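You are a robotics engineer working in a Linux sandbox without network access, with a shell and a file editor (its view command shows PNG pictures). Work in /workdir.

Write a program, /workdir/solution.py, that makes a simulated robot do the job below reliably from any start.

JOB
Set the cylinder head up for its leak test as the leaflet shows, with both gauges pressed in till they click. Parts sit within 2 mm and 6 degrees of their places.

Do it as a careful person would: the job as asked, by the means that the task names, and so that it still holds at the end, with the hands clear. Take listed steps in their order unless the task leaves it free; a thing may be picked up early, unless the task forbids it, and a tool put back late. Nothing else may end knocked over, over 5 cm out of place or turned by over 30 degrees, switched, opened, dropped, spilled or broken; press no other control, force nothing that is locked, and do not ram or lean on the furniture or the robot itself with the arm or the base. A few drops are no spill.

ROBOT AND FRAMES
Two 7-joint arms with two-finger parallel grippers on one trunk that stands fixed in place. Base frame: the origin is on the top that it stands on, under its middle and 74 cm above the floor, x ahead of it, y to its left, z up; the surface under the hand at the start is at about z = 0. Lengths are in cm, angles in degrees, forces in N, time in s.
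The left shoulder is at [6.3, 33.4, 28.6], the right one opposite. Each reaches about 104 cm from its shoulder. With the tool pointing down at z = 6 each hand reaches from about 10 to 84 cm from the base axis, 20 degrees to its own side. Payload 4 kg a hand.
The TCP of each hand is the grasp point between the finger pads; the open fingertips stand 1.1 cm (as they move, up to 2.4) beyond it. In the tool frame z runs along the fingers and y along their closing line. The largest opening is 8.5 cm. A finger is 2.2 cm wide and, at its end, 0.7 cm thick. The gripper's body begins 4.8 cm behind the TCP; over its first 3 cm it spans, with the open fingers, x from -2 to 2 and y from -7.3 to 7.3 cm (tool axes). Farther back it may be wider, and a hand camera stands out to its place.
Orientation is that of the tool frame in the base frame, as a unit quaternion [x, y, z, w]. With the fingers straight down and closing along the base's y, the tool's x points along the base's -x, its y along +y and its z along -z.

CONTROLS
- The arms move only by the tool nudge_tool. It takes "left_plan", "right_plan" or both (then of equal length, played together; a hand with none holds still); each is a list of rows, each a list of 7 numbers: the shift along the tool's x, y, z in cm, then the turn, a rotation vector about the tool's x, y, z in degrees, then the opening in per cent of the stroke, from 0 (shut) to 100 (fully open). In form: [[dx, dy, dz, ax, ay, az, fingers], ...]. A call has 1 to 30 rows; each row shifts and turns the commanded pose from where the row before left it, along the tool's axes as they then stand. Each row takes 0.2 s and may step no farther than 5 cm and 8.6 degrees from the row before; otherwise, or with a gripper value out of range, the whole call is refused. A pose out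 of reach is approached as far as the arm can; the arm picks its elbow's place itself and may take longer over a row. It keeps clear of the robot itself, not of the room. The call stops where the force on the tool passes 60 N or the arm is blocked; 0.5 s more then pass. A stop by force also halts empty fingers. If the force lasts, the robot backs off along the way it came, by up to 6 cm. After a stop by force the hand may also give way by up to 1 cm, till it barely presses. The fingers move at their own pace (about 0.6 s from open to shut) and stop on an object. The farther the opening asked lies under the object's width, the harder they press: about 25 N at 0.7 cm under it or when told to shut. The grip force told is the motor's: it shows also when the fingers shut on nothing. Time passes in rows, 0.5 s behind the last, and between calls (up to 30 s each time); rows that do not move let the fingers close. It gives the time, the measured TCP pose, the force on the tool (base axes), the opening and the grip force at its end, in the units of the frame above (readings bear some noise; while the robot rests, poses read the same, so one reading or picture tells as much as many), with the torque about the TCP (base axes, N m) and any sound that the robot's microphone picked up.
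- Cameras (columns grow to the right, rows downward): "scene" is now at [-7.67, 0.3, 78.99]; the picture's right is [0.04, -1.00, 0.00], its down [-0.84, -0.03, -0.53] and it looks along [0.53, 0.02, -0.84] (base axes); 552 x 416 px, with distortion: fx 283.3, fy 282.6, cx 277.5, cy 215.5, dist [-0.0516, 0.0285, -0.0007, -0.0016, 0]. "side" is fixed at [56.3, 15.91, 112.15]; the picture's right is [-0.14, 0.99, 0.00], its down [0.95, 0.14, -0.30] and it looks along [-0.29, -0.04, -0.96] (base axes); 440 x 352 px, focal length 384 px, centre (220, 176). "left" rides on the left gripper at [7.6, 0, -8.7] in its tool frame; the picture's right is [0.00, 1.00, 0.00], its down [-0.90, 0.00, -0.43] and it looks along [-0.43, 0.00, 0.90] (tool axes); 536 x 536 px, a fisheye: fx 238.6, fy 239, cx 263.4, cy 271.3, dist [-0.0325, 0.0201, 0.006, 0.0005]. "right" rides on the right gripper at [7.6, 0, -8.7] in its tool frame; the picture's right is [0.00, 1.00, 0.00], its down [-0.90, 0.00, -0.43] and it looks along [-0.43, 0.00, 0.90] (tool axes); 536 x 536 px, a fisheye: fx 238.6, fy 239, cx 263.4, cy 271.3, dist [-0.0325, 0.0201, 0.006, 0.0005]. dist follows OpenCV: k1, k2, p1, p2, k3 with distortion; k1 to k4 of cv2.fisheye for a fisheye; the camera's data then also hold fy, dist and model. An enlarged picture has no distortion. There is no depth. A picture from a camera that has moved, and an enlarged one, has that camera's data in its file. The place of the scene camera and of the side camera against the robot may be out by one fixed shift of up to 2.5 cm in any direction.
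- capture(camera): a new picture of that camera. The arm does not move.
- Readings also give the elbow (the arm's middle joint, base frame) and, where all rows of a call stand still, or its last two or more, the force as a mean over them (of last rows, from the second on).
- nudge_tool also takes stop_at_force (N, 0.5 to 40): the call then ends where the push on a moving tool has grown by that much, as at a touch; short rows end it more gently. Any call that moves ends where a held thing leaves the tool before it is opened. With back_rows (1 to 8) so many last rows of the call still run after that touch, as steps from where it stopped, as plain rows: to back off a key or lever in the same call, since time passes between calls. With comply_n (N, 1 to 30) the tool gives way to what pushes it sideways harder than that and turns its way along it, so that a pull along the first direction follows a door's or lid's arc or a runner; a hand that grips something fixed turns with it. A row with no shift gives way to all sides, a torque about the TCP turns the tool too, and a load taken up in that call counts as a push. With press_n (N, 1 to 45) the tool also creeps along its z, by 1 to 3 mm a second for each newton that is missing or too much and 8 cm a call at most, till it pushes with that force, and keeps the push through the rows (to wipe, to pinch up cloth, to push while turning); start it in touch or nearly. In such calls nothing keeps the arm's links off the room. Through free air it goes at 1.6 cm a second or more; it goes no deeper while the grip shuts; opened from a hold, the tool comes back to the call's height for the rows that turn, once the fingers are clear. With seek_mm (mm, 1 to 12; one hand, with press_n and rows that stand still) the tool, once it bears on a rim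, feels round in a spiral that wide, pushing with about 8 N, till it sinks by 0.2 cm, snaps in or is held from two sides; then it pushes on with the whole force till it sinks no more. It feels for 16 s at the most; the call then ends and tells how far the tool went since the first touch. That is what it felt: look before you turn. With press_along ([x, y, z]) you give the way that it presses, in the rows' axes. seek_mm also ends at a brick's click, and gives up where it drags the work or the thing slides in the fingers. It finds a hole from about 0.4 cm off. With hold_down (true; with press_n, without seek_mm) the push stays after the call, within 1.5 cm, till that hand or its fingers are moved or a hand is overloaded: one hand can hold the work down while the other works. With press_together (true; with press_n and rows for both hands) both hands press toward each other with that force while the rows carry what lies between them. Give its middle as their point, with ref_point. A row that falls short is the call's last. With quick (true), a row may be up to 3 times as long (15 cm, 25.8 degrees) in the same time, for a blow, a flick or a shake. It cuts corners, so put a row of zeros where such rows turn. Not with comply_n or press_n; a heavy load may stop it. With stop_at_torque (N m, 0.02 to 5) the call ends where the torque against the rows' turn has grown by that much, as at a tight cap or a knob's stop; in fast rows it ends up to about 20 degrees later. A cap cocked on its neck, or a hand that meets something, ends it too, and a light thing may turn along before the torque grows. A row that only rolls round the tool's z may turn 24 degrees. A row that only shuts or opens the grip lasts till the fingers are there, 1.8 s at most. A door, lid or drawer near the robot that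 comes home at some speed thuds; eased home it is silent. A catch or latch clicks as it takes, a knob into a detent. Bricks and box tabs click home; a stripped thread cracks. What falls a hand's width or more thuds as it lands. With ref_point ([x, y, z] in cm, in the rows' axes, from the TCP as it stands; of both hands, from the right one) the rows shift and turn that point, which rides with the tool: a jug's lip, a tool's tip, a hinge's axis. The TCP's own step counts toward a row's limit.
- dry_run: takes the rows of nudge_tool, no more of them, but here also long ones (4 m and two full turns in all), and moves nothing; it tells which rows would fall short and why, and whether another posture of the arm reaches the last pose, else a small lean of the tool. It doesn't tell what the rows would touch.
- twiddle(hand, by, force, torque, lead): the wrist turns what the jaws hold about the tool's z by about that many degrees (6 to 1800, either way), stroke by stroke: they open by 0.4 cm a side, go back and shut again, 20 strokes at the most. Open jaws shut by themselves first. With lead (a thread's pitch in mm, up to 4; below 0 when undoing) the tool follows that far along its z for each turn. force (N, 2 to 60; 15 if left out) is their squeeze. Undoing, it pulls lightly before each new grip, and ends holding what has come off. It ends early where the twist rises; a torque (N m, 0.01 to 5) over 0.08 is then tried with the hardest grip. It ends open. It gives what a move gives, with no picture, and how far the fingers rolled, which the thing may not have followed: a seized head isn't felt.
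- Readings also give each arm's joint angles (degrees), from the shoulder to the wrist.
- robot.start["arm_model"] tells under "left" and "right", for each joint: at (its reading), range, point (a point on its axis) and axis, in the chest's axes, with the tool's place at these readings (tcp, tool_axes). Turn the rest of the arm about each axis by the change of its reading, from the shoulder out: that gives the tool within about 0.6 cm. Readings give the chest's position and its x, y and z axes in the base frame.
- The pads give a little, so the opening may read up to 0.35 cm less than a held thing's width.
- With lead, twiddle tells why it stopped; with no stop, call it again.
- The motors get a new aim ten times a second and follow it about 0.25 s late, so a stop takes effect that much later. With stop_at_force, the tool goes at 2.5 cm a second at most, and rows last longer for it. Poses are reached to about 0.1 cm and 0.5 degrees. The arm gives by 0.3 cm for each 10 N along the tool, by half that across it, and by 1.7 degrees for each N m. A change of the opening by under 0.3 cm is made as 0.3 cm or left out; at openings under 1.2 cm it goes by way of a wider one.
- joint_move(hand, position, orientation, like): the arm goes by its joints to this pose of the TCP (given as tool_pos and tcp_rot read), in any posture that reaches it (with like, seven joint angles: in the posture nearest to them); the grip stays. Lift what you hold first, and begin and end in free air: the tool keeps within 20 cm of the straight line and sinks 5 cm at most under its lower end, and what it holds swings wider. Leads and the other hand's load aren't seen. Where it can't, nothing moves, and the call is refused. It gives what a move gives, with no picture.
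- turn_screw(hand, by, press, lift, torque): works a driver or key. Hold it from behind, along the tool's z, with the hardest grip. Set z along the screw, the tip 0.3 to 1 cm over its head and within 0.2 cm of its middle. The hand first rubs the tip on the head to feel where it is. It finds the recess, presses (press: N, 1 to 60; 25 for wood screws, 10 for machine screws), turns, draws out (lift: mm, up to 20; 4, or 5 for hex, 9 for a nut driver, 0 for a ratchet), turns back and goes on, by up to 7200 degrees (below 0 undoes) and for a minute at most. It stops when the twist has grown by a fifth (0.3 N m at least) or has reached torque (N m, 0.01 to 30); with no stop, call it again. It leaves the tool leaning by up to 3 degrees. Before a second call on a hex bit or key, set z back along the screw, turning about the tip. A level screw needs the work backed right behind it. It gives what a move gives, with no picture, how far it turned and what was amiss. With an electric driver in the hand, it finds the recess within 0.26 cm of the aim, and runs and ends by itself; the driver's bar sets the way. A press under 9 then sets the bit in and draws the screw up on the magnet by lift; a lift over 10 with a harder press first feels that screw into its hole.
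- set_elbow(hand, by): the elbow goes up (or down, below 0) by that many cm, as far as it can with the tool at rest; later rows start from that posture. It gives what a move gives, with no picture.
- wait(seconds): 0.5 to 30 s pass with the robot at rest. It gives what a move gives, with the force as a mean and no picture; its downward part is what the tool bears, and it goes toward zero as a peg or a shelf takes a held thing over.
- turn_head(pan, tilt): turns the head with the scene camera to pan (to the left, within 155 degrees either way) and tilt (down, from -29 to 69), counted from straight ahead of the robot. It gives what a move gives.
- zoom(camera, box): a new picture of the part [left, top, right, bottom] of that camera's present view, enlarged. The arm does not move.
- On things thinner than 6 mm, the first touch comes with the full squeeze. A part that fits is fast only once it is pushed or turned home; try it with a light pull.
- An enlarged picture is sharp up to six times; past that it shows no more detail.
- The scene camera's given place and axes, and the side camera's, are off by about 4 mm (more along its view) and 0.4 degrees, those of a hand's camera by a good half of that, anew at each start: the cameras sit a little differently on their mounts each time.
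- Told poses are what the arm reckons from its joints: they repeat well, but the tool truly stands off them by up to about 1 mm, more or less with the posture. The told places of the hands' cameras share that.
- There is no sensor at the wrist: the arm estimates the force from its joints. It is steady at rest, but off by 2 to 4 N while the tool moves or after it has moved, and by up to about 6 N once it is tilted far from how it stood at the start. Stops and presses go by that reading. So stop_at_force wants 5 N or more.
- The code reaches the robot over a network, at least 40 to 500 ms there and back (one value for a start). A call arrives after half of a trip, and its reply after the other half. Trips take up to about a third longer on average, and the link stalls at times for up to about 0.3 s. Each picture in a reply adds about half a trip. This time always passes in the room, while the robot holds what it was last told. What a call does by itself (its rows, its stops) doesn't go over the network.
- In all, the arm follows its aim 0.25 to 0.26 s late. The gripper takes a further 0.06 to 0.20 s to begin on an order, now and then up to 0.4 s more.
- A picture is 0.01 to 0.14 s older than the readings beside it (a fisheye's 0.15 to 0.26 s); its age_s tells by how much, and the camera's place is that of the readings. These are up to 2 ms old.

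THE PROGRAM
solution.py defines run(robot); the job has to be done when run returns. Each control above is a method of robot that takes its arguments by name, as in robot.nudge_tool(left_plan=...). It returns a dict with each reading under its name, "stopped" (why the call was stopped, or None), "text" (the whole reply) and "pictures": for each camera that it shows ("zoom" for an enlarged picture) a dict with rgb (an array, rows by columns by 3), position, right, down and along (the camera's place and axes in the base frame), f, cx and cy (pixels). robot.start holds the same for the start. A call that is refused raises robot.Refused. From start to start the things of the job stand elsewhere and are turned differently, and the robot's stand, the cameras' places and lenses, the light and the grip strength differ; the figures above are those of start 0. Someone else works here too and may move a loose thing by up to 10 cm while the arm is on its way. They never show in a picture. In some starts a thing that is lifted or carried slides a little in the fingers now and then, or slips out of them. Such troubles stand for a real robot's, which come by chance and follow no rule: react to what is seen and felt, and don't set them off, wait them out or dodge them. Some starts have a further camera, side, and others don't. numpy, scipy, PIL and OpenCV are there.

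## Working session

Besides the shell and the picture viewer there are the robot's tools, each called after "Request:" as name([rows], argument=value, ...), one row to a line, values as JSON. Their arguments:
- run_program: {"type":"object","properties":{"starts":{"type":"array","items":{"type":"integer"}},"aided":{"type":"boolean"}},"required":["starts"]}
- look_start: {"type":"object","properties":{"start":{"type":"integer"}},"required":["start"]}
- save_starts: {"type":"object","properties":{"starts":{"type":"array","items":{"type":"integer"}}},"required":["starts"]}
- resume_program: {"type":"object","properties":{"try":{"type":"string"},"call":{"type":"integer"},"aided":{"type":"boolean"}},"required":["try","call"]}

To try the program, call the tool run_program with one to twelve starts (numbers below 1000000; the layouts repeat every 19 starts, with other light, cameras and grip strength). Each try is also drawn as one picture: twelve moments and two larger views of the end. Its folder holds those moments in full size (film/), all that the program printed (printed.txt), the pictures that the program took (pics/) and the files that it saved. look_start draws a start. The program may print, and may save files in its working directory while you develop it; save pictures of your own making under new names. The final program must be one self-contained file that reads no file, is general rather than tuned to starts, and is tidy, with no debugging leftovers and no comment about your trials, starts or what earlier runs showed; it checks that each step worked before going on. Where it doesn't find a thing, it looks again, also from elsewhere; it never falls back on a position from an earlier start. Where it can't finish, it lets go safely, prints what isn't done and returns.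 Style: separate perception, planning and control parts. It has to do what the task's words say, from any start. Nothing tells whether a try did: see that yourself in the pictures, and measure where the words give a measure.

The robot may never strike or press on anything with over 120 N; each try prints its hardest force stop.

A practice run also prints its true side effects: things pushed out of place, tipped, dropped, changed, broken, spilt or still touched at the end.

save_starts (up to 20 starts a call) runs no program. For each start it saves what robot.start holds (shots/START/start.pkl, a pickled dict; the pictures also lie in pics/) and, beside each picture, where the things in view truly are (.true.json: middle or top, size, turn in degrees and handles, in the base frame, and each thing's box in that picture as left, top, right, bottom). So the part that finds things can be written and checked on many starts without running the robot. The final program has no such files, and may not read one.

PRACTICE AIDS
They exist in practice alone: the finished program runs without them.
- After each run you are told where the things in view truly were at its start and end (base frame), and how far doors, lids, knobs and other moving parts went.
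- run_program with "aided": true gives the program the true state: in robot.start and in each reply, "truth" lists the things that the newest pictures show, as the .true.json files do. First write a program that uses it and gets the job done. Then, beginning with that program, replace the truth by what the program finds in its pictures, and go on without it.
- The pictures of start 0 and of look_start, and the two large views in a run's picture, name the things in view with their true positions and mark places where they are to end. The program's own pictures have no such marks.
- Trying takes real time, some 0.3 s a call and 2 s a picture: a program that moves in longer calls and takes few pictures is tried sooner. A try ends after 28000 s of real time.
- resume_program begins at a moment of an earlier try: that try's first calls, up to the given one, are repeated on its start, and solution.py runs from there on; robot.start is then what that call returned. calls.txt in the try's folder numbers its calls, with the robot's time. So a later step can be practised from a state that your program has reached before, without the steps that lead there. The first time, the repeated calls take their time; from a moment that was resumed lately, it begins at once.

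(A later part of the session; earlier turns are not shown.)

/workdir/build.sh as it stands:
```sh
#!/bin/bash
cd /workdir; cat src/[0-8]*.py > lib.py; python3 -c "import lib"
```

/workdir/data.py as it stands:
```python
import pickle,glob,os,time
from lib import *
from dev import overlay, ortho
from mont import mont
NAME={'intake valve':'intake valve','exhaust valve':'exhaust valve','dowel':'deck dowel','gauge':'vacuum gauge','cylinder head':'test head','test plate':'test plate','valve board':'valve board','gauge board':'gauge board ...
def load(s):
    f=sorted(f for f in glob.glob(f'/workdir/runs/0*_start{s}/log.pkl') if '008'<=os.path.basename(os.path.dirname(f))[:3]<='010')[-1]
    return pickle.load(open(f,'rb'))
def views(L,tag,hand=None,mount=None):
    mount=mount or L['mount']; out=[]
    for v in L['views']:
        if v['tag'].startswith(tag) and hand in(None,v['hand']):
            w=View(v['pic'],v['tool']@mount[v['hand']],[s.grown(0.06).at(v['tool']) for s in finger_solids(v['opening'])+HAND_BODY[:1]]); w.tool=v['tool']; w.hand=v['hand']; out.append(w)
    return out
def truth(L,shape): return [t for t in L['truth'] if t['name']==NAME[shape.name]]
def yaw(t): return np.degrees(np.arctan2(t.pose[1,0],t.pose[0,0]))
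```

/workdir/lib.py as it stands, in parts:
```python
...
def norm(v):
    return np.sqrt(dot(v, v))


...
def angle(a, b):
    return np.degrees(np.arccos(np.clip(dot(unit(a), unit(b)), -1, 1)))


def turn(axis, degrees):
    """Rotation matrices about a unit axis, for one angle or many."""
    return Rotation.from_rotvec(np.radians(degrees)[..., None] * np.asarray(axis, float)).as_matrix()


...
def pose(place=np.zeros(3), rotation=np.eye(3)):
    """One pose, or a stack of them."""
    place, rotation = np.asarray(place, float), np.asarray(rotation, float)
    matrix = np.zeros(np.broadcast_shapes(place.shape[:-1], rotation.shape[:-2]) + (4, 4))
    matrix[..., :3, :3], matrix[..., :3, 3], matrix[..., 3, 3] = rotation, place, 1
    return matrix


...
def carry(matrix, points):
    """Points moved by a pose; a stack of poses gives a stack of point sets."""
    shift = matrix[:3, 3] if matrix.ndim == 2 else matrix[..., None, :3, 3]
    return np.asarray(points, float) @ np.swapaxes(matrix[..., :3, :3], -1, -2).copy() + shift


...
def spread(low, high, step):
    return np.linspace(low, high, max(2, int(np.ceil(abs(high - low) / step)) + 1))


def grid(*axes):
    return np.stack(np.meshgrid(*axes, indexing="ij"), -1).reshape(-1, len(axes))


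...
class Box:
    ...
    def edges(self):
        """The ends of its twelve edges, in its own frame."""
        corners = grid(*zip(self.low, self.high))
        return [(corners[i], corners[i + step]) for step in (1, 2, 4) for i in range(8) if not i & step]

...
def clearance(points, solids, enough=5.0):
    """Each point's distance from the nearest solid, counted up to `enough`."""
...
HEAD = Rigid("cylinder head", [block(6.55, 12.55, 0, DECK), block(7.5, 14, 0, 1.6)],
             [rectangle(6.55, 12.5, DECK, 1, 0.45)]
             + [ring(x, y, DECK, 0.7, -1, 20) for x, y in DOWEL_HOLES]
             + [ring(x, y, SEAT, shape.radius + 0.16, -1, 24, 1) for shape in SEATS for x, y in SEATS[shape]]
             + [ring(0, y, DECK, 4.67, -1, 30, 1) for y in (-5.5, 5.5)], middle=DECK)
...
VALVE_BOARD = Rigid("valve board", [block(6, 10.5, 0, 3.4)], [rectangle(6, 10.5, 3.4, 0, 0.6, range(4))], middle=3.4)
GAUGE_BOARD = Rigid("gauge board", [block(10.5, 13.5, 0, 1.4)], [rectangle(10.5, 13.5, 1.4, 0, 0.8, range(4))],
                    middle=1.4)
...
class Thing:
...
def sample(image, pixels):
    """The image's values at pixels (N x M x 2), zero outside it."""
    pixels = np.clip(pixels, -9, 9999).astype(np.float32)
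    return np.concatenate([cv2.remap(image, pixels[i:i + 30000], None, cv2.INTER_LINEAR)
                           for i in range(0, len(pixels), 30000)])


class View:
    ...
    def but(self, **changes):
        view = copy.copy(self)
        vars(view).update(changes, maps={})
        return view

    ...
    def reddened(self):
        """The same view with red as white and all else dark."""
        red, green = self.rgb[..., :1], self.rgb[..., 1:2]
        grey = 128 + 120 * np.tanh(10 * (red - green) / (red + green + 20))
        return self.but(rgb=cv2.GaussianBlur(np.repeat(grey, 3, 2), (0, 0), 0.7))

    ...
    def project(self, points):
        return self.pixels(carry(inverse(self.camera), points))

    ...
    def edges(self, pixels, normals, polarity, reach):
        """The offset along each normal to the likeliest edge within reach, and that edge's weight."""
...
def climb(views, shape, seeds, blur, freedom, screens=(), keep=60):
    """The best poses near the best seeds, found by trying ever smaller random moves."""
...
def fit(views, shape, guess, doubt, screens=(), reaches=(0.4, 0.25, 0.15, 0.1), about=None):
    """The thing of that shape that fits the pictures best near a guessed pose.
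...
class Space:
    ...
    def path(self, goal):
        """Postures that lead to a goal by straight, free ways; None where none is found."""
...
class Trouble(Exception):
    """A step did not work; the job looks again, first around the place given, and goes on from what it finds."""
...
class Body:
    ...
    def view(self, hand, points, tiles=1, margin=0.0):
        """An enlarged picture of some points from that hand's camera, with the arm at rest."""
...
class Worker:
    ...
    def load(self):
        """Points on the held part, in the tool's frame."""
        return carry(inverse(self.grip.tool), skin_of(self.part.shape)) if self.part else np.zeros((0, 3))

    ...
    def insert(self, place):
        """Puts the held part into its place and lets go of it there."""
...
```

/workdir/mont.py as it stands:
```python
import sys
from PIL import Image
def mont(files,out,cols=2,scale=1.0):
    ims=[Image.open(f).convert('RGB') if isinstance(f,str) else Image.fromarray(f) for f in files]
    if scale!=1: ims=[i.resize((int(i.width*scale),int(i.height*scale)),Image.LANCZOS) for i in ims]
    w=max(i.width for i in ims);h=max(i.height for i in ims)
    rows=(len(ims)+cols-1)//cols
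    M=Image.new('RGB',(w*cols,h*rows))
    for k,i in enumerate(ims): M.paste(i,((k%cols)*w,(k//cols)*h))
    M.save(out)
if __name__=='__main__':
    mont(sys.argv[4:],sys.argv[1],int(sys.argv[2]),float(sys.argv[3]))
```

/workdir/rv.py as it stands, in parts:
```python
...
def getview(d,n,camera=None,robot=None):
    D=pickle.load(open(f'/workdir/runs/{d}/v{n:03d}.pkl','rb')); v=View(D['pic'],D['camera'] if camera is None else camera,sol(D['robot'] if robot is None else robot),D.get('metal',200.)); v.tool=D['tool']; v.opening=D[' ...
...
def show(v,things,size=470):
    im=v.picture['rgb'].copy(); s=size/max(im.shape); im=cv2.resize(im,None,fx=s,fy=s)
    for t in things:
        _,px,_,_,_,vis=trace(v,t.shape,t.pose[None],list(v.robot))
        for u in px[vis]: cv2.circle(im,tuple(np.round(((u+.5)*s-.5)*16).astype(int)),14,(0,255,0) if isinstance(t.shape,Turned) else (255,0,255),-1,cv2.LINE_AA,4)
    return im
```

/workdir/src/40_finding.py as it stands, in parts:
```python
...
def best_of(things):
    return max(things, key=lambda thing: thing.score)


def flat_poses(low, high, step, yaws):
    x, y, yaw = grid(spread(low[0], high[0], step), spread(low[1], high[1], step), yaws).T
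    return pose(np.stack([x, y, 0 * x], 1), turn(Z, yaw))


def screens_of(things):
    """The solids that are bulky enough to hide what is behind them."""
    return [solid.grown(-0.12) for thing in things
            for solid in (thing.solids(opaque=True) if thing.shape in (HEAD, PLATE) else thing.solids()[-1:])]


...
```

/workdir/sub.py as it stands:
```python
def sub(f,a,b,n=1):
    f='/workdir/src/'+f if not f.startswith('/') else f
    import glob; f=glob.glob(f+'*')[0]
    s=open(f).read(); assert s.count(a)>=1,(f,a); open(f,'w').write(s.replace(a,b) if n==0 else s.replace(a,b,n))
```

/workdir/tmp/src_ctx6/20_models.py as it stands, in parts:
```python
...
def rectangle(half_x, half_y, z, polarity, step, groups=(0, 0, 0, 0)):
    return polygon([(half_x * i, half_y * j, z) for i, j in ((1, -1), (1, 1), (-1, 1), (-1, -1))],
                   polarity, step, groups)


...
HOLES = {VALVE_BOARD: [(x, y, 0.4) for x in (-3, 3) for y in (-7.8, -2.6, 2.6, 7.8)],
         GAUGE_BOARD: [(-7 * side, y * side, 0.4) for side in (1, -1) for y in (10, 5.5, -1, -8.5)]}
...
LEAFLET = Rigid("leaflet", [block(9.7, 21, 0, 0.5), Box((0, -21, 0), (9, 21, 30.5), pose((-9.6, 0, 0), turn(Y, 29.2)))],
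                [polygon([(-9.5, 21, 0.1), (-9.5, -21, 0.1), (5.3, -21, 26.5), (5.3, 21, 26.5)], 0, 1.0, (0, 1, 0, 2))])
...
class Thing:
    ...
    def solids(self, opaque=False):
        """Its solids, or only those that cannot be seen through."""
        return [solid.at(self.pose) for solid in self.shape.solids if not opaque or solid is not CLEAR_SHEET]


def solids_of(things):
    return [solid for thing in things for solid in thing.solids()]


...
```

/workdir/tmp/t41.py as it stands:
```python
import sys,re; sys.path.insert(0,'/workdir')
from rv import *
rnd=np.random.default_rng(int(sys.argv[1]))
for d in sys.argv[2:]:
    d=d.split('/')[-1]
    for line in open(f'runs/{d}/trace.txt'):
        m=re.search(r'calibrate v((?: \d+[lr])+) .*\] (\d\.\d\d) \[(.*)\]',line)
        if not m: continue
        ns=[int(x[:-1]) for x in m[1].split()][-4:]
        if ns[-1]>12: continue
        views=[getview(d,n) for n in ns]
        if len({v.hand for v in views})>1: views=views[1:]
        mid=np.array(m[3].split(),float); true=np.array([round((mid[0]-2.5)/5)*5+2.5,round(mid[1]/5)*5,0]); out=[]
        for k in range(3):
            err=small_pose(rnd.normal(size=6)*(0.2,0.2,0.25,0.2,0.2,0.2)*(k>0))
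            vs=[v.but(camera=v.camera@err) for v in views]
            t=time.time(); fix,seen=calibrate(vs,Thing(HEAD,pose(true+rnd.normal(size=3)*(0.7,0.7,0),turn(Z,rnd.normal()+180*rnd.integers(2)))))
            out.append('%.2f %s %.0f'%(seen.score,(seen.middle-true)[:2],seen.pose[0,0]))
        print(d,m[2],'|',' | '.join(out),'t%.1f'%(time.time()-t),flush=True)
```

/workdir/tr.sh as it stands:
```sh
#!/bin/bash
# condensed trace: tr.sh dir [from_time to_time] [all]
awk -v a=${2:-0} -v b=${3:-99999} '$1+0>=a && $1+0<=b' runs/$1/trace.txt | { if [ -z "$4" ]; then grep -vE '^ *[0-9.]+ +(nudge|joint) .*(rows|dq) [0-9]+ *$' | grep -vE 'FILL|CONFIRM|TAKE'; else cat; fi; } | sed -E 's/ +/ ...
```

```bash
cd /workdir; W=200 ./tr.sh 021_start213 200 3000 | grep -v "in_hand\|spot" | cut -c1-170 | head -70
```

```text
 203.6 calibrate v 11l 12l 13l 14l [0.01 0.04 -0.45] [0.1 0. 0.] 0.89 [27.49 -0.1 10.58]
 203.6 SURVEY right [34.25 0.26 0.] 24 | call 86 real 97
 241.5 fixture gauge board 0.37 [34.04 -0.55 1.4] t5
 241.5 SURVEY right [22.25 8.26 0.] 15 | call 123 real 124
 274.7 found v 15r 16r 17r 18r 19r 20r 21r 22r 23r 24r [1] [] t5
 274.7 found v [2] [] t8
 274.7 found v [2] [] t15
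 274.7 SURVEY right [22.25 -9.74 0.] 15 | call 158 real 173
 335.4 found v 25r 26r 27r 28r 29r [1] [] t7
 335.4 found v [2] [] t20
 335.4 found v [2] ['d 0.78/1.00 [21.9 -24.1 1.7] 7'] t10
 335.4 SURVEY right [45.25 -11.74 0.] 15 | call 193 real 235
 387.9 found v 30r 31r 32r 33r 34r [1] [] t8
 387.9 found v [2] [] t13
 387.9 found v [1] [] t13
 387.9 SURVEY right [45.25 10.26 0.] 15 | call 227 real 290
 438.3 found v 35r 36r 37r 38r 39r [4, 4] [] t56
 438.3 found v [1] [] t5
 438.3 found v [2] [] t8
 438.3 found v [1] [] t7
 438.3 picks dowel [21.95 -24.07 1.74] 7 18 w1.2 pitch -15 op 2.8 cost 1.9 z[-0.2 -0.26 -0.94] lift [0. 0. 4.] t3.9
 496.8 INJECT DROP dowel 0.5 [26.69 -16.35 19.38]
 497.8 nudge r [26.68 -16.34 19.37] F [0. 0. 1.] op 2.69 rows 1 thud 
 500.8 !! TROUBLE the dowel slipped out
 500.8 SURVEY right [27.49 -0.1 10.58] 16 | call 281 real 408
 528.1 found v 42r 43r 44r 45r 46r [1] [] t11
 528.1 found v [2] [] t14
 528.1 found v [2] [] t47
 528.1 SURVEY right [34.25 0.26 0.] 24 | call 317 real 500
 589.8 fixture gauge board 0.38 [34.09 -0.51 1.4] t3
 589.8 found v 47r 48r 49r 50r 51r [1] [] t9
 589.8 found v [2] [] t13
 589.8 found v [2] [] t22
 589.8 SURVEY right [27.49 -0.1 10.58] 16 | call 355 real 574
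 647.5 found v 52r 53r 54r 55r 56r [1] [] t10
 647.5 found v [2] [] t27
 647.5 found v [2] [] t45
 647.5 SURVEY right [22.25 8.26 0.] 15 | call 390 real 681
 706.5 found v 57r 58r 59r 60r 61r [1] [] t5
 706.5 found v [2] [] t9
 706.5 found v [2] [] t16
 706.5 SURVEY right [22.25 -9.74 0.] 15 | call 424 real 740
 762.3 found v 62r 63r 64r 65r 66r [1] [] t4
 762.3 found v [2] [] t15
 762.3 found v [2] ['d 0.84/1.00 [30.6 -15.4 0.6] 90'] t13
 762.3 picks dowel [30.65 -15.44 0.58] 90 18 w1.2 pitch -85 op 2.8 cost 5.2 z[-0.02 0.08 -1.] lift [0. 0. 13.] t3.3
 808.9 INSERT dowel | call 471 real 815
 833.8 nudge r [32.09 -13.57 12.49] F [3. -2. 2.] op 1.16 rows 9 stopped in row 8 (right hand): the force on the tool changed by as much as was asked; the commanded pose 
 844.8 in_place v 73r 74l dowel 0.80 [-0. -0.01 0.08] lean 0.0 | reg 0.93 [-0.08 -0.06 0.] 0.65 [0.02 -0.02 0.01]
 844.8 SURVEY right [34.25 0.26 0.] 24 | call 491 real 839
 873.6 fixture gauge board 0.40 [34.09 -0.62 1.4] t2
 873.6 found v 75r 76r 77r 78r 79r [1] [] t7
 873.6 found v [2] [] t11
 873.6 found v [1] [] t14
 873.6 SURVEY right [27.49 -0.1 10.58] 16 | call 526 real 891
 928.7 found v 80r 81r 82r 83r 84r [1] [] t8
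 928.7 found v [2] [] t9
 928.7 found v [1] [] t19
 928.7 SURVEY right [22.25 8.26 0.] 15 | call 561 real 951
 985.5 found v 85r 86r 87r 88r 89r [1] [] t4
 985.5 found v [2] [] t6
 985.5 found v [1] [] t15
 985.5 SURVEY right [22.25 -9.74 0.] 15 | call 595 real 999
1042.1 found v 90r 91r 92r 93r 94r [1] [] t5
1042.1 found v [2] [] t7
1042.1 found v [1] [] t8
1042.1 SURVEY right [45.25 -11.74 0.] 15 | call 630 real 1041
1086.7 found v 95r 96r 97r 98r 99r [1] [] t4
1086.7 found v [2] [] t6
1086.7 found v [1] [] t9
```

```bash
cd /workdir; W=190 ./tr.sh 021_start213 0 205;  grep -h "fixture" runs/02*/trace.txt | awk '$1<150' | awk '{print $3,$4,$5}' | sed -E 's/\[.*//' | sort | awk '{printf "%s; ", $0}'; python3 - <<'E'
from rv import *
from mont import mont
ims=[]
for k in range(1,7):
    v=getview('021_start213',k); ims.append(show(v,[],500))
mont(ims,'tmp/a.png',3,1)
E
```

```text
 0.0 cwd /workdir/runs/021_start213
 32.4 fixture cylinder head 0.97 [27.76 0.05 10.6] t2
 32.4 fixture board 0.83 [27.73 28.99 3.4] t3
 32.4 fixture gauge board 0.50 [34.17 -0.84 1.4] t3
 32.4 fixture leaflet 0.93 [55.14 7.31 -0.] t2
 102.3 fixture cylinder head 0.95 [27.7 -0.02 10.6] t8
 102.3 fixture board 0.82 [27.72 28.97 3.4] t6
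 102.3 fixture gauge board 0.46 [34.25 0.26 1.4] t6
 102.3 fixture leaflet 0.91 [55.14 7.21 -0.] t2
 160.1 calibrate v 1r 2l 3l 4r 5l 6l 7r 8r 9r 10r [0.07 -0.04 0.26] [0. 0. 0.1] 0.85 [27.58 -0.04 10.59]
 203.6 calibrate v 11l 12l 13l 14l [0.01 0.04 -0.45] [0.1 0. 0.] 0.89 [27.49 -0.1 10.58]
 203.6 SURVEY right [34.25 0.26 0.] 24 | call 86 real 97
cylinder head 0.86; cylinder head 0.88; cylinder head 0.89; cylinder head 0.91; cylinder head 0.93; cylinder head 0.94; cylinder head 0.95; cylinder head 0.95; cylinder head 0.97; cylinder head 0.98; cylinder head 0.98; cylinder head 0.99; cylinder head 0.99; gauge board 0.46; gauge board 0.50; gauge board 0.66; gauge board 0.66; gauge board 0.68; gauge board 0.70; gauge board 0.72; gauge board 0.75; gauge board 0.76; gauge board 0.76; gauge board 0.84; gauge board 0.86; gauge board 0.93; leaflet 0.68 ; leaflet 0.73 ; leaflet 0.80 ; leaflet 0.85 ; leaflet 0.86 ; leaflet 0.87 ; leaflet 0.87 ; leaflet 0.89 ; leaflet 0.91 ; leaflet 0.92 ; leaflet 0.92 ; leaflet 0.92 ; leaflet 0.93 ; valve board 0.55; valve board 0.64; valve board 0.69; valve board 0.72; valve board 0.72; valve board 0.74; valve board 0.75; valve board 0.77; valve board 0.80; valve board 0.82; valve board 0.82; valve board 0.83; valve board 0.83; 
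```

View /workdir/tmp/a.png

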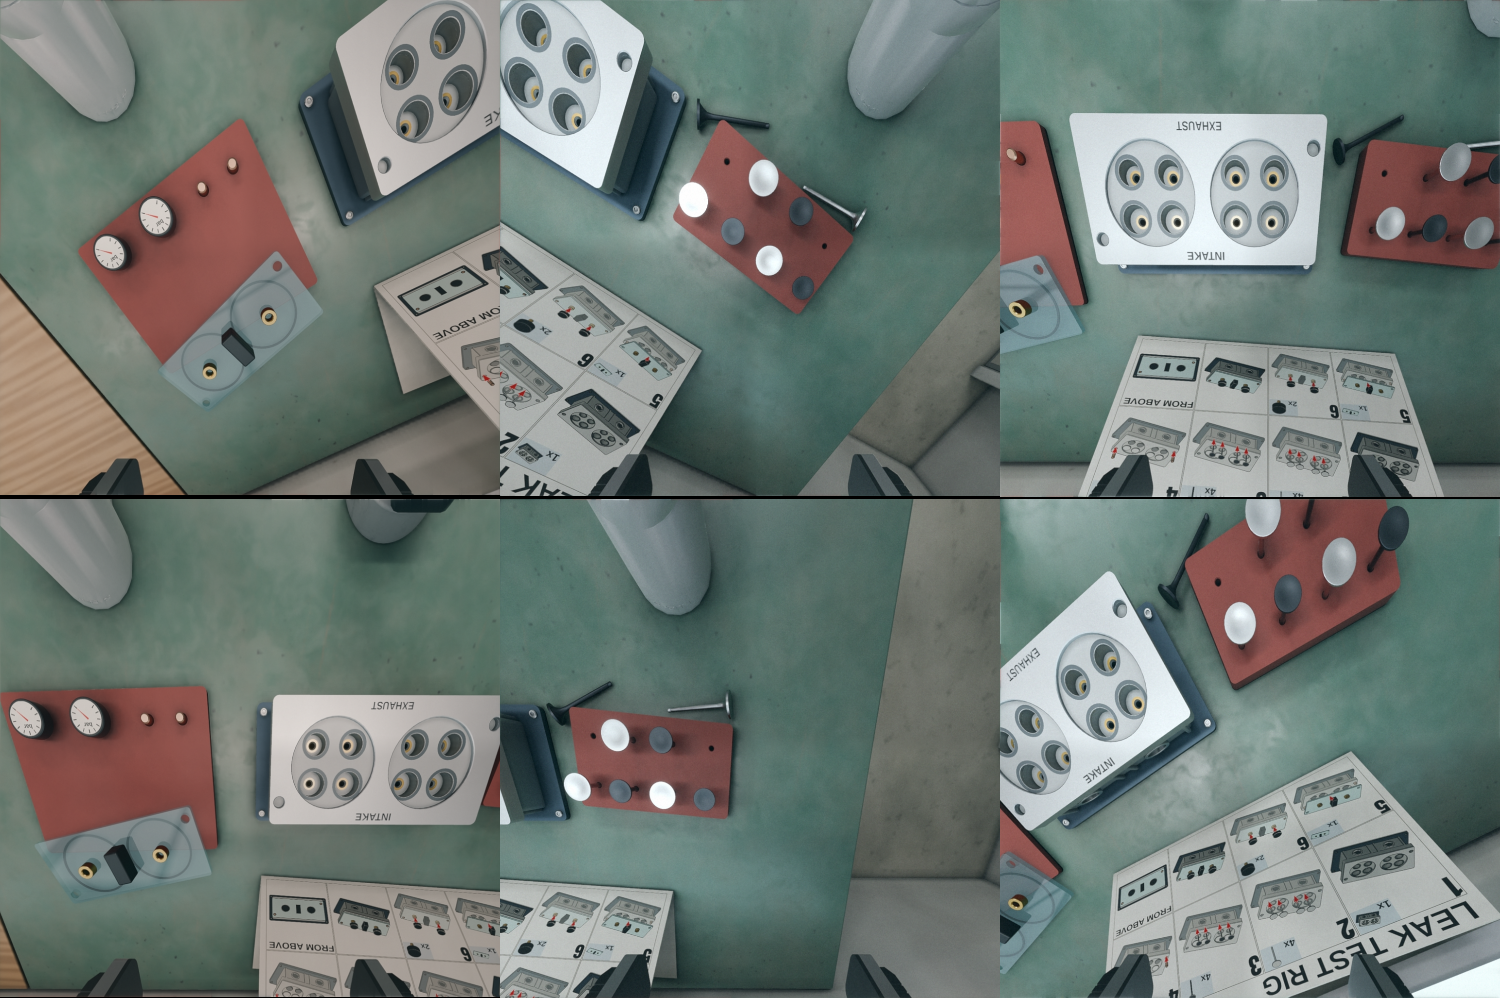

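```bash
cd /workdir; export OMP_NUM_THREADS=1; cat data.py | head -30; ls shots | tr '\n' ' '; python3 - <<'E'
from sub import sub
sub('40','''    screens = screens_of(things)
    views = [view.but() for view in views] + [view.reddened() for view in views if shape in HOLES]
    seeds = flat_poses(low, high, 1.5, np.arange(-30, 31, 6) if shape is LEAFLET else np.arange(-90, 90, 7.5))
    seeds = seeds[clearance(carry(seeds, shape.edges[::4, :3]), solids_of(things), 1).min(1) > -0.7]
    poses = climb(views, shape, seeds, 0.8, (1, 1, 0, 0, 0, 4), screens, keep=20)[:4]
    return best_of(fit(views, shape, guess, (1, 1, 0.02, 0.05, 0.05, 3), screens, (0.8, 0.5, 0.35)) for guess in poses)
''','''    screens, reds = screens_of(things), [view.reddened() for view in views if shape in HOLES]
    views = [view.but() for view in views] + reds
    seeds = flat_poses(low, high, 1.5, np.arange(-30, 31, 6) if shape is LEAFLET else np.arange(-90, 90, 7.5))
    seeds = seeds[clearance(carry(seeds, shape.edges[::4, :3]), solids_of(things), 1).min(1) > -0.7]
    if reds:
        seeds = seeds[np.argsort(-red_share(reds, shape, seeds))[:40]]
    poses = climb(views, shape, seeds, 0.8, (1, 1, 0, 0, 0, 4), screens, keep=20)[:4]
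    found = [fit(views, shape, guess, (1, 1, 0.02, 0.05, 0.05, 3), screens, (0.8, 0.5, 0.35)) for guess in poses]
    for board in found if reds else ():
        board.score = (board.score + red_share(reds, shape, board.pose[None])[0]) / 2
    return best_of(found)
''')
sub('40','''def find_fixture(''','''def red_share(reds, shape, poses):
    """For each pose of a board: how much of its top is red in the reddened views, less how much around it is."""
    def share(points):
        return np.max([sample(view.rgb, view.project(carry(poses, points)))[..., 0] for view in reds], 0).mean(1) / 250

    x, y, z = shape.solids[0].high
    return (share(grid(spread(0.6 - x, x - 0.6, 3), spread(0.6 - y, y - 0.6, 3), [z]))
            - share(rectangle(x + 2.5, y + 2.5, z, 0, 3.0)[:, :3]))


def find_fixture(''')
E
./build.sh; sed -n 1,30p src/20_models.py
```

```text
import pickle,glob,os,time
from lib import *
from dev import overlay, ortho
from mont import mont
NAME={'intake valve':'intake valve','exhaust valve':'exhaust valve','dowel':'deck dowel','gauge':'vacuum gauge','cylinder head':'test head','test plate':'test plate','valve board':'valve board','gauge board':'gauge board','leaflet':'leak test leaflet'}
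def load(s):
    f=sorted(f for f in glob.glob(f'/workdir/runs/0*_start{s}/log.pkl') if '008'<=os.path.basename(os.path.dirname(f))[:3]<='010')[-1]
    return pickle.load(open(f,'rb'))
def views(L,tag,hand=None,mount=None):
    mount=mount or L['mount']; out=[]
    for v in L['views']:
        if v['tag'].startswith(tag) and hand in(None,v['hand']):
            w=View(v['pic'],v['tool']@mount[v['hand']],[s.grown(0.06).at(v['tool']) for s in finger_solids(v['opening'])+HAND_BODY[:1]]); w.tool=v['tool']; w.hand=v['hand']; out.append(w)
    return out
def truth(L,shape): return [t for t in L['truth'] if t['name']==NAME[shape.name]]
def yaw(t): return np.degrees(np.arctan2(t.pose[1,0],t.pose[0,0]))
0 1 10 1000 11 12 13 14 15 16 17 18 19 2 3 34 4 5 6 7 8 9 
# =============================================================================
# Models: the shapes of the job's things and of the robot's hand
# =============================================================================
# A shape has solids, for collisions and for what it hides, and an outline:
# points on its edges, each with a tangent, a polarity (1: brighter to the left
# of the tangent as seen from above, -1: darker, 0: either) and a group.  A shape
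# counts as seen only where each of its groups is.

def ring(x, y, z, radius, polarity, count, group=0):
    a = np.linspace(0, 2 * np.pi, count, endpoint=False)
    c, s, one = np.cos(a), np.sin(a), np.ones(count)
    return np.stack([x + radius * c, y + radius * s, z * one, -s, c, 0 * one, polarity * one, group * one], 1)


def line(a, b, polarity, count, group=0):
    points = np.linspace(a, b, count + 2)[1:-1]
    return np.hstack([points, np.tile([*unit(np.subtract(b, a)), polarity, group], (count, 1))])


def polygon(corners, polarity, step, groups):
    sides = zip(corners, np.roll(corners, -1, 0), groups)
    return np.vstack([line(a, b, polarity, int(norm(np.subtract(b, a)) / step), group) for a, b, group in sides])


def rectangle(half_x, half_y, z, polarity, step, groups=(0, 0, 0, 0)):
    return polygon([(half_x * i, half_y * j, z) for i, j in ((1, -1), (1, 1), (-1, 1), (-1, -1))],
                   polarity, step, groups)
```

```bash
cd /workdir; export OMP_NUM_THREADS=1; cat > tmp/t42.py <<'E'
import sys,re; sys.path.insert(0,'/workdir')
from rv import *
regions = {HEAD: ((12, -20), (50, 30)), VALVE_BOARD: ((10, 10), (50, 60)), GAUGE_BOARD: ((10, -55), (50, 0))}
for d in sys.argv[1:]:
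    d=d.split('/')[-1]; s=int(d.split('start')[1])%19
    if not os.path.exists(f'runs/{d}/v003.pkl'): continue
    W={n:P for n,P in pickle.load(open(f'tmp/world{s}.pkl','rb'))['things']}
    views=[getview(d,n) for n in (1,2,3)]; head=Thing(HEAD,W[HEAD.name]); out=[]; t=time.time()
    for sh in HOLES:
        b=find_fixture(views,sh,*regions[sh],[head]); r=red_share([v.reddened() for v in views],sh,b.pose[None])[0]
        out.append('%.2f red %.2f d %.1f yaw %.0f'%(b.score,r,norm(b.pose[:3,3]-W[sh.name][:3,3]),(angle(b.pose[:3,0],W[sh.name][:3,0])+90)%180-90))
    print(d,' | '.join(out),'t%.0f'%(time.time()-t),flush=True)
E
python3 tmp/t42.py runs/021_* runs/020_* runs/017_* > tmp/o1 & python3 tmp/t42.py runs/019_* runs/018_* runs/016_* > tmp/o2; wait; cat tmp/o1 tmp/o2
```

```text
021_start1 0.69 red 0.70 d 0.3 yaw 0 | 0.69 red 0.58 d 0.1 yaw 0 t4
021_start12 0.69 red 0.65 d 0.4 yaw 0 | 0.61 red 0.45 d 0.3 yaw 0 t3
021_start190 0.81 red 0.78 d 0.2 yaw 0 | 0.72 red 0.58 d 0.4 yaw 0 t3
021_start213 0.81 red 0.80 d 0.2 yaw 0 | 0.47 red 0.53 d 0.6 yaw 4 t3
021_start307 0.63 red 0.72 d 0.7 yaw 0 | 0.63 red 0.57 d 0.5 yaw 0 t3
021_start6 0.76 red 0.77 d 0.2 yaw 0 | 0.74 red 0.55 d 0.2 yaw 0 t3
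020_start11 0.73 red 0.71 d 0.2 yaw 0 | 0.56 red 0.46 d 0.3 yaw 0 t4
020_start12 0.68 red 0.65 d 0.4 yaw 0 | 0.61 red 0.46 d 0.3 yaw 0 t3
020_start15 0.80 red 0.80 d 0.1 yaw 0 | 0.65 red 0.55 d 0.2 yaw 0 t3
020_start16 0.74 red 0.72 d 0.2 yaw 0 | 0.62 red 0.51 d 0.2 yaw 0 t3
020_start17 0.68 red 0.72 d 0.3 yaw 0 | 0.62 red 0.58 d 0.3 yaw 0 t3
020_start18 0.82 red 0.83 d 0.2 yaw 0 | 0.65 red 0.61 d 0.4 yaw 1 t3
017_start0 0.71 red 0.64 d 0.3 yaw 0 | 0.61 red 0.50 d 0.6 yaw 0 t3
017_start1 0.71 red 0.70 d 0.4 yaw 0 | 0.72 red 0.58 d 0.1 yaw 0 t3
017_start2 0.79 red 0.73 d 0.3 yaw 0 | 0.69 red 0.45 d 0.1 yaw 0 t3
017_start3 0.71 red 0.68 d 0.2 yaw 0 | 0.62 red 0.55 d 0.4 yaw 1 t3
019_start10 0.79 red 0.76 d 0.2 yaw 0 | 0.66 red 0.53 d 0.1 yaw 0 t3
019_start11 0.71 red 0.71 d 0.2 yaw 0 | 0.56 red 0.46 d 0.3 yaw 0 t3
019_start12 0.69 red 0.65 d 0.4 yaw 0 | 0.61 red 0.45 d 0.3 yaw 0 t3
019_start13 0.81 red 0.77 d 0.2 yaw 0 | 0.67 red 0.51 d 0.1 yaw 0 t3
019_start14 0.80 red 0.77 d 0.1 yaw 0 | 0.67 red 0.57 d 0.2 yaw 0 t3
019_start15 0.80 red 0.80 d 0.1 yaw 0 | 0.68 red 0.55 d 0.1 yaw 0 t3
018_start0 0.71 red 0.64 d 0.3 yaw 0 | 0.60 red 0.50 d 0.6 yaw 0 t3
018_start1 0.70 red 0.70 d 0.4 yaw 0 | 0.73 red 0.58 d 0.1 yaw 0 t4
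018_start4 0.81 red 0.75 d 0.3 yaw 0 | 0.54 red 0.52 d 0.4 yaw 2 t3
018_start5 0.74 red 0.71 d 0.2 yaw 0 | 0.56 red 0.50 d 0.6 yaw 0 t3
018_start6 0.76 red 0.75 d 0.2 yaw 0 | 0.75 red 0.56 d 0.3 yaw 0 t3
018_start8 0.74 red 0.70 d 0.3 yaw 0 | 0.64 red 0.53 d 0.5 yaw 0 t3Traceback (most recent call last):
  File "/workdir/tmp/t42.py", line 5, in <module>
    d=d.split('/')[-1]; s=int(d.split('start')[1])%19
                              ~~~~~~~~~~~~~~~~^^^
IndexError: list index out of range
```

```bash
cd /workdir; export OMP_NUM_THREADS=1; cat > tmp/t43.py <<'E'
import sys,re; sys.path.insert(0,'/workdir')
from rv import *
for d in sys.argv[1:]:
    d=d.split('/')[-1]; s=int(d.split('start')[1])%19
    W={n:P for n,P in pickle.load(open(f'tmp/world{s}.pkl','rb'))['things']}; head=Thing(HEAD,W[HEAD.name]); out=[]; seen=set()
    for f in sorted(glob.glob(f'runs/{d}/f[0-9]*.pkl')):
        R=pickle.load(open(f,'rb'))
        for sh in HOLES:
            if R['reach']>20 and norm((R['middle']-W[sh.name][:3,3])[:2])<3 and sh not in seen:
                seen.add(sh); views=[getview(d,n) for n in R['views'][-5:]]; m=W[sh.name][:3,3]+(0.4,0.3,0)
                b=find_fixture(views,sh,m-11,m+11,[head]); r=red_share([v.reddened() for v in views],sh,b.pose[None])[0]
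                out.append('%s %.2f red %.2f d %.1f yaw %.1f'%(sh.name[0],b.score,r,norm(b.pose[:3,3]-W[sh.name][:3,3]),(angle(b.pose[:3,0],W[sh.name][:3,0])+90)%180-90))
                if s==4 and sh is GAUGE_BOARD: mont([show(v,[b],520) for v in views],'tmp/a.png',3,1)
    print(d,' | '.join(out),flush=True)
E
python3 tmp/t43.py runs/021_start{1,12,190,6} runs/020_* runs/017_* > tmp/o1 & python3 tmp/t43.py runs/019_* runs/018_* > tmp/o2; wait; cat tmp/o1 tmp/o2
```

```text
021_start1 v 0.75 red 0.69 d 0.0 yaw 0.0 | g 0.75 red 0.58 d 0.1 yaw 0.0
021_start12 v 0.67 red 0.53 d 0.0 yaw 0.0 | g 0.69 red 0.43 d 0.0 yaw 0.0
021_start190 g 0.74 red 0.56 d 0.1 yaw 0.0 | v 0.83 red 0.80 d 0.1 yaw 0.1
021_start6 v 0.79 red 0.72 d 0.0 yaw 0.0 | g 0.73 red 0.52 d 0.1 yaw 0.0
020_start11 v 0.75 red 0.67 d 0.0 yaw 0.0 | g 0.67 red 0.45 d 0.1 yaw 0.0
020_start12 v 0.67 red 0.53 d 0.0 yaw 0.0 | g 0.69 red 0.43 d 0.0 yaw 0.0
020_start15 v 0.76 red 0.71 d 0.0 yaw 0.1 | g 0.71 red 0.53 d 0.1 yaw 0.1
020_start16 v 0.73 red 0.66 d 0.0 yaw 0.1 | g 0.73 red 0.52 d 0.0 yaw 0.1
020_start17 v 0.75 red 0.65 d 0.1 yaw 0.0 | g 0.73 red 0.57 d 0.1 yaw 0.0
020_start18 v 0.80 red 0.73 d 0.0 yaw 0.0 | g 0.78 red 0.64 d 0.0 yaw 0.1
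017_start0 v 0.66 red 0.51 d 0.1 yaw 0.1 | g 0.67 red 0.42 d 0.1 yaw 0.1
017_start1 v 0.76 red 0.70 d 0.0 yaw 0.0 | g 0.75 red 0.58 d 0.1 yaw 0.0
017_start2 v 0.74 red 0.67 d 0.0 yaw 0.0 | g 0.71 red 0.46 d 0.1 yaw 0.0
017_start3 v 0.70 red 0.61 d 0.1 yaw 0.0 | g 0.70 red 0.52 d 0.0 yaw 0.0
019_start10 v 0.73 red 0.64 d 0.0 yaw 0.0 | g 0.76 red 0.56 d 0.0 yaw 0.0
019_start11 v 0.74 red 0.66 d 0.0 yaw 0.0
019_start12 v 0.67 red 0.51 d 0.0 yaw 0.0
019_start13 v 0.80 red 0.73 d 0.0 yaw 0.0 | g 0.75 red 0.54 d 0.1 yaw 0.0
019_start14 v 0.76 red 0.69 d 0.0 yaw 0.1 | g 0.74 red 0.59 d 0.1 yaw 0.1
019_start15 v 0.76 red 0.71 d 0.0 yaw 0.1 | g 0.72 red 0.54 d 0.1 yaw 0.0
018_start0 v 0.66 red 0.52 d 0.1 yaw 0.1 | g 0.71 red 0.51 d 0.1 yaw 0.0
018_start1 v 0.76 red 0.70 d 0.0 yaw 0.0 | g 0.75 red 0.58 d 0.1 yaw 0.0
018_start4 v 0.77 red 0.69 d 0.1 yaw 0.0 | g 0.66 red 0.47 d 0.1 yaw 0.0
018_start5 v 0.71 red 0.55 d 0.0 yaw 0.1 | g 0.70 red 0.50 d 0.1 yaw 0.1
018_start6 v 0.78 red 0.72 d 0.0 yaw 0.0 | g 0.74 red 0.53 d 0.1 yaw 0.0
018_start8 v 0.74 red 0.66 d 0.0 yaw 0.0 | g 0.69 red 0.52 d 0.1 yaw 0.0
```

View /workdir/tmp/a.png

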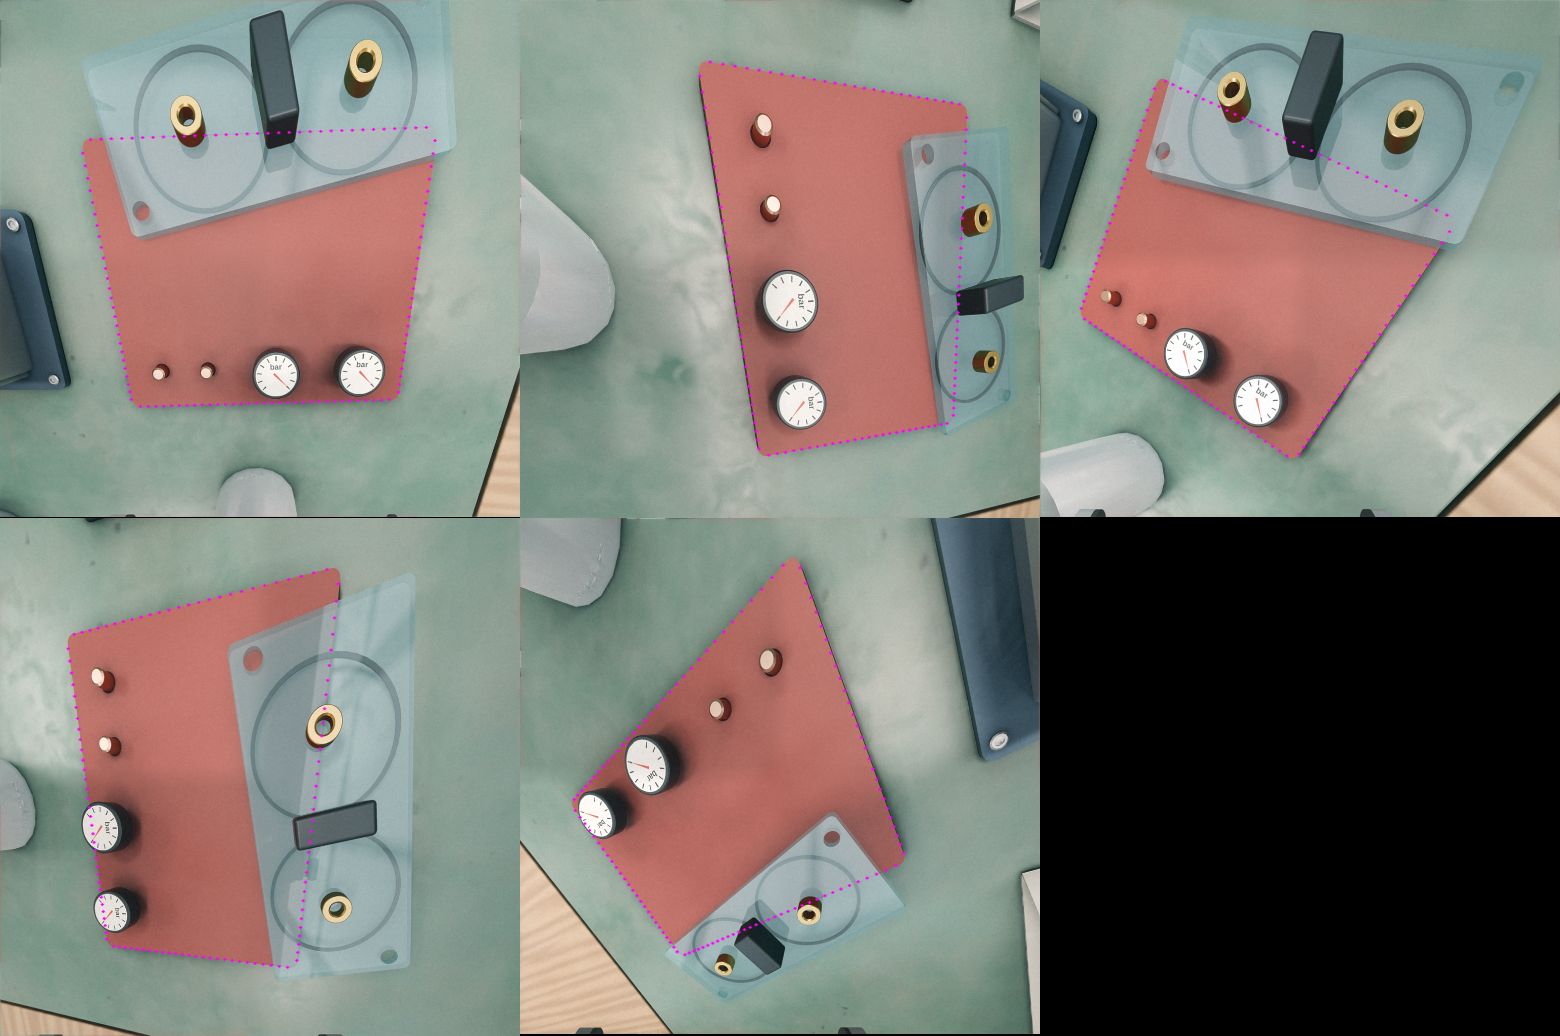

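```bash
cd /workdir; export OMP_NUM_THREADS=1; python3 - <<'E'
from sub import sub
sub('40','''    for guess in near @ pose(rotation=turn(Z, [0, 180])):
''','''    for guess in near @ flat_poses((-0.25, -0.25), (0.25, 0.25), 0.25, (0, 180)):
''')
sub('80','''        if seen.score < 0.4:
            raise Trouble("the head does not show clearly", head.middle)''','''        if seen.score < 0.5:
            raise Trouble("the head does not show clearly", head.middle)''')
E
./build.sh; python3 tmp/t41.py 1 runs/019_start12 runs/020_start18 runs/021_start307; W=170 ./tr.sh 021_start190 200 3000 | grep -v "in_hand\|spot\|found v \[.\] \[\]" | cut -c1-150 | head -90
```

```text
019_start12 0.85 | 0.85 [0.02 0.01] 1 | 0.86 [0.02 0.01] 1 | 0.86 [0.02 0.  ] 1 t3.1
019_start12 0.83 | 0.84 [ 0.02 -0.07] 1 | 0.86 [ 0.02 -0.07] 1 | 0.82 [ 0.02 -0.07] 1 t3.0
020_start18 0.76 | 0.77 [ 0.03 -0.09] 1 | 0.73 [ 0.03 -0.09] 1 | 0.73 [ 0.03 -0.09] 1 t3.3
020_start18 0.85 | 0.85 [-0.02 -0.15] 1 | 0.85 [-0.03 -0.15] 1 | 0.84 [-0.03 -0.15] 1 t3.2
021_start307 0.35 | 0.85 [ 0.07 -0.09] 1 | 0.83 [ 0.06 -0.09] 1 | 0.82 [ 0.06 -0.08] 1 t3.3
021_start307 0.26 | 0.84 [ 0.1  -0.06] 1 | 0.84 [ 0.09 -0.07] 1 | 0.85 [ 0.1  -0.06] 1 t3.2
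 236.1 INJECT DROP dowel 0.0 [29.03 -22.89 8.35]
 241.1 !! TROUBLE the dowel slipped out
 241.1 SURVEY right [36.25 -28. 0.] 24 | call 114 real 143
 277.7 fixture gauge board 0.92 [36.25 -28. 1.41] t3
 277.7 found v 19r 20r 21r 22r 23r [1] ['d 0.82/1.00 [28.9 -22.9 1.7] 0'] t1
 277.7 picks dowel [28.94 -22.86 1.71] 0 6 w1.2 pitch -0 op 2.8 cost 2.1 z[0. 0. -1.] lift [0. 0. 4.] t2.7
 303.0 INSERT dowel | call 162 real 181
 323.7 nudge r [36.5 -5.97 13.56] F [-2. 0. 1.] op 1.16 rows 10 stopped in row 8 (right hand): the force on the tool changed by as much as was asked; 
 333.3 in_place v 30r 31l dowel 0.73 [0.02 0.02 0.1] lean 0.1 | reg 0.91 [-0.01 0.07 0.] 0.67 [0. 0.08 0.01]
 333.3 picks dowel [35.01 -11.56 1.3] 0 15 w1.2 pitch -15 op 2.8 cost 1.4 z[0. 0.26 -0.97] lift [0. 0. 9.] t10.5
 362.3 INJECT DROP dowel 0.0 [35. -11.89 12.9]
 366.9 !! TROUBLE the dowel slipped out
 366.9 SURVEY right [35. -11.88 0.] 16 | call 199 real 220
 403.1 found v 34r 35r 36r 37r 38r [1] [] t25
 403.1 SURVEY right [36.25 -28. 0.] 24 | call 234 real 265
 451.6 fixture gauge board 0.93 [36.25 -28. 1.41] t3
 451.6 found v 39r 40r 41r 42r 43r [1] ['d 0.72/1.00 [33.6 -11.6 0.6] 90'] t15
 451.6 picks dowel [33.56 -11.61 0.58] 90 0 t3.0
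 451.6 picks dowel [33.56 -11.61 0.58] 90 18 w2.6 pitch 90 op 4.2 cost 11.1 z[-0. -0. -1.] lift [0. 0. 5.] t36.1
 502.8 PUT_DOWN | call 280 real 357
 518.7 SURVEY right [54. -36. 0.] 13 | call 285 real 367
 544.8 picks dowel [54.06 -35.92 0.58] 90 4 w1.2 pitch 75 op 2.8 cost 7.5 z[-0.18 0.18 -0.97] lift [0. 0. 4.] t6.7
 567.0 INSERT dowel | call 315 real 391
 633.0 in_place v 57r 58l dowel 0.81 [0.02 -0. 0.04] lean 0.1 | reg 0.89 [-0. -0.03 -0.] 0.87 [-0.03 -0.03 -0.]
 633.0 picks test plate [46.88 -23.36 2.41] 6 6 w2.0 pitch -0 op 3.6 cost 1.3 z[-0.1 0. -0.99] lift [0. 0. 4.] t0.8
 656.7 INJECT DROP test plate 0.0 [47.17 -23.38 10.07]
 662.0 !! TROUBLE the test plate slipped out
 662.0 SURVEY right [36.25 -28. 0.] 24 | call 361 real 436
 694.1 fixture gauge board 0.92 [36.24 -28.04 1.41] t4
 694.1 found v 61r 62r 63r 64r 65r [1] ['t 0.88/1.00 [46.8 -23.4 2.4] 6'] t8
 694.1 picks test plate [46.76 -23.38 2.43] 6 6 w2.0 pitch -0 op 3.6 cost 1.1 z[-0.1 -0.01 -0.99] lift [0. 0. 4.] t1.0
 719.6 INSERT test plate | call 406 real 478
 768.0 nudge r [32.45 4.94 15.33] F [1. -2. -4.] op 2.2 rows 9 stopped in row 7 (right hand): the force on the tool changed by as much as was asked; t
 778.5 in_place v 73r 74l test plate 0.63 [0.05 -0.02 0.1] lean 0.4 | reg 0.92 [-0.04 0.06 -0.] 0.84 [0.02 -0. -0.]
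 778.5 picks gauge [29.31 -29.41 2.71] 0 6 w4.2 pitch 15 op 5.8 cost 1.3 z[-0.23 0.1 -0.97] lift [0. 0. 4.] t3.6
 809.8 INJECT DROP gauge 1.0 [30.39 3.33 23.47]
 814.4 !! TROUBLE the gauge slipped out
 814.4 SURVEY right [32.44 4.99 10.59] 16 | call 447 real 568
 846.5 found v 77r 78r 79r 80r 81r [1] [] t24
 846.5 picks gauge [25.09 -41.36 2.3] 0 18 w4.2 pitch -15 op 5.8 cost 1.6 z[-0.22 -0.13 -0.97] lift [0. 0. 4.] t6.9
 885.8 INSERT gauge | call 492 real 634
 911.4 nudge r [32.43 -0.91 17.11] F [-1. -2. 2.] op 4.12 rows 14 stopped in row 14 (right hand): the force on the tool changed by as much as was aske
 923.1 in_place v 89r 90l gauge 0.88 [-0. 0. 0.04] lean 0.1 | reg 0.78 [-0.1 0.06 -0.01] 0.40 [-0. -0. -0.]
 923.1 SURVEY right [36.24 -28.04 0.] 24 | call 517 real 661
 959.7 fixture gauge board 0.97 [36.24 -28.03 1.41] t3
 959.7 found v 91r 92r 93r 94r 95r [1] [] t13
 959.7 SURVEY right [32.44 4.99 10.59] 16 | call 551 real 699
1012.1 found v 96r 97r 98r 99r 100r [1] [] t16
1012.1 SURVEY right [24.24 -20.04 0.] 15 | call 588 real 739
1060.6 found v 101r 102r 103r 104r 105r [1] [] t19
1060.6 SURVEY right [24.24 -38.04 0.] 15 | call 621 real 780
1105.8 found v 106r 107r 108r 109r 110r [1] [] t10
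1105.8 SURVEY right [47.24 -40.04 0.] 15 | call 655 real 812
1150.2 found v 111r 112r 113r 114r 115r [1] [] t12
1150.2 SURVEY right [47.24 -18.04 0.] 15 | call 688 real 846
1194.5 found v 116r 117r 118r 119r 120r [1] [] t10
1194.5 SURVEY right [18.44 4.99 0.] 16 | call 722 real 877
1244.0 found v 121r 122r 123r 124r 125r [1] [] t13
1244.0 SURVEY right [46.44 4.99 0.] 16 | call 759 real 913
1289.0 found v 126r 127r 128r 129r 130r [1] [] t6
1289.0 SURVEY right [32.44 -10.01 0.] 16 | call 794 real 938
1335.1 found v 131r 132r 133r 134r 135r [1] [] t7
1335.1 SURVEY right [32.44 19.99 0.] 16 | call 829 real 965
1401.0 found v 136r 137r 138r 139r 140r [4, 4] ['e 0.89/0.60 [30.9 26.2 4.8] 1', 'i 0.87/0.32 [35.4 21.7 2.5] 58', 'e 0.84/0.52 [42.5 33.4 0.8] 83', '
1401.0 SURVEY right [32.44 -45.01 0.] 16 | call 870 real 1038
1480.7 found v 141r 142r 143r 144r 145r [1] [] t10
1480.7 SURVEY right [58.44 -27.01 0.] 16 | call 909 real 1078
1525.7 found v 146r 147r 148r 149r 150r [1] [] t12
1525.7 SURVEY right [33.94 33.75 0.] 24 | call 944 real 1113
1567.9 fixture board 0.87 [33.95 33.88 3.4] t1
1567.9 found v 151r 152r 153r 154r [2, 2] ['e 0.84/0.54 [31. 36.5 4.8] 1', 'e 0.84/0.55 [36.9 41.6 4.8] 1', 'i 0.78/0.47 [37. 36.5 4.8] 0', 'i 0.72/0.
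1567.9 found v [1] ['g 0.68/1.00 [24.6 37.8 2.1] 90'] t6
1567.9 picks gauge [24.63 37.79 2.1] 90 0 t0.5
1567.9 picks gauge [24.63 37.79 2.1] 90 0 t1.3
1567.9 SURVEY left [33.95 33.88 0.] 24 | call 973 real 1152
1630.5 fixture board 0.86 [33.89 34.1 3.41] t2
1630.5 picks gauge [24.53 37.97 2.1] 90 0 t1.0
1630.5 picks gauge [24.53 37.97 2.1] 90 6 w2.2 pitch 90 op 3.8 cost 4.8 z[0.63 -0.59 -0.5] lift [0. 0. 9.] t5.9
1662.7 PUT_DOWN | call 1023 real 1199
1676.9 SURVEY left [36. 54. 0.] 13 | call 1027 real 1207
1710.9 picks gauge [35.39 54.05 2.1] 90 0 t0.9
1710.9 picks gauge [35.39 54.05 2.1] 90 0 t1.5
1710.9 picks gauge [35.39 54.05 2.1] 90 8 w4.2 pitch -75 op 5.8 cost 2.7 z[-0. 0.26 -0.97] lift [0. 0. 4.] t2.0
1754.0 INJECT DROP gauge 0.5 [34.92 35.12 22.2]
1755.3 nudge l [34.93 35.1 22.2] F [1. -3. -1.] op 5.6 rows 1 thud 
1758.4 !! TROUBLE the gauge slipped out
1758.4 SURVEY left [33.89 34.1 0.] 24 | call 1067 real 1240
1795.8 fixture board 0.86 [33.95 34.01 3.4] t4
1795.8 found v 169l 170l 171l 172l 173l [1] ['g 0.95/1.00 [34.1 33.8 5.7] 1'] t9
1827.3 picks gauge [34.08 33.78 5.74] 1 15 w4.2 pitch 30 op 5.8 cost 1.9 z[0.02 0.51 -0.86] lift [0. 0. 8.] t7.7
```

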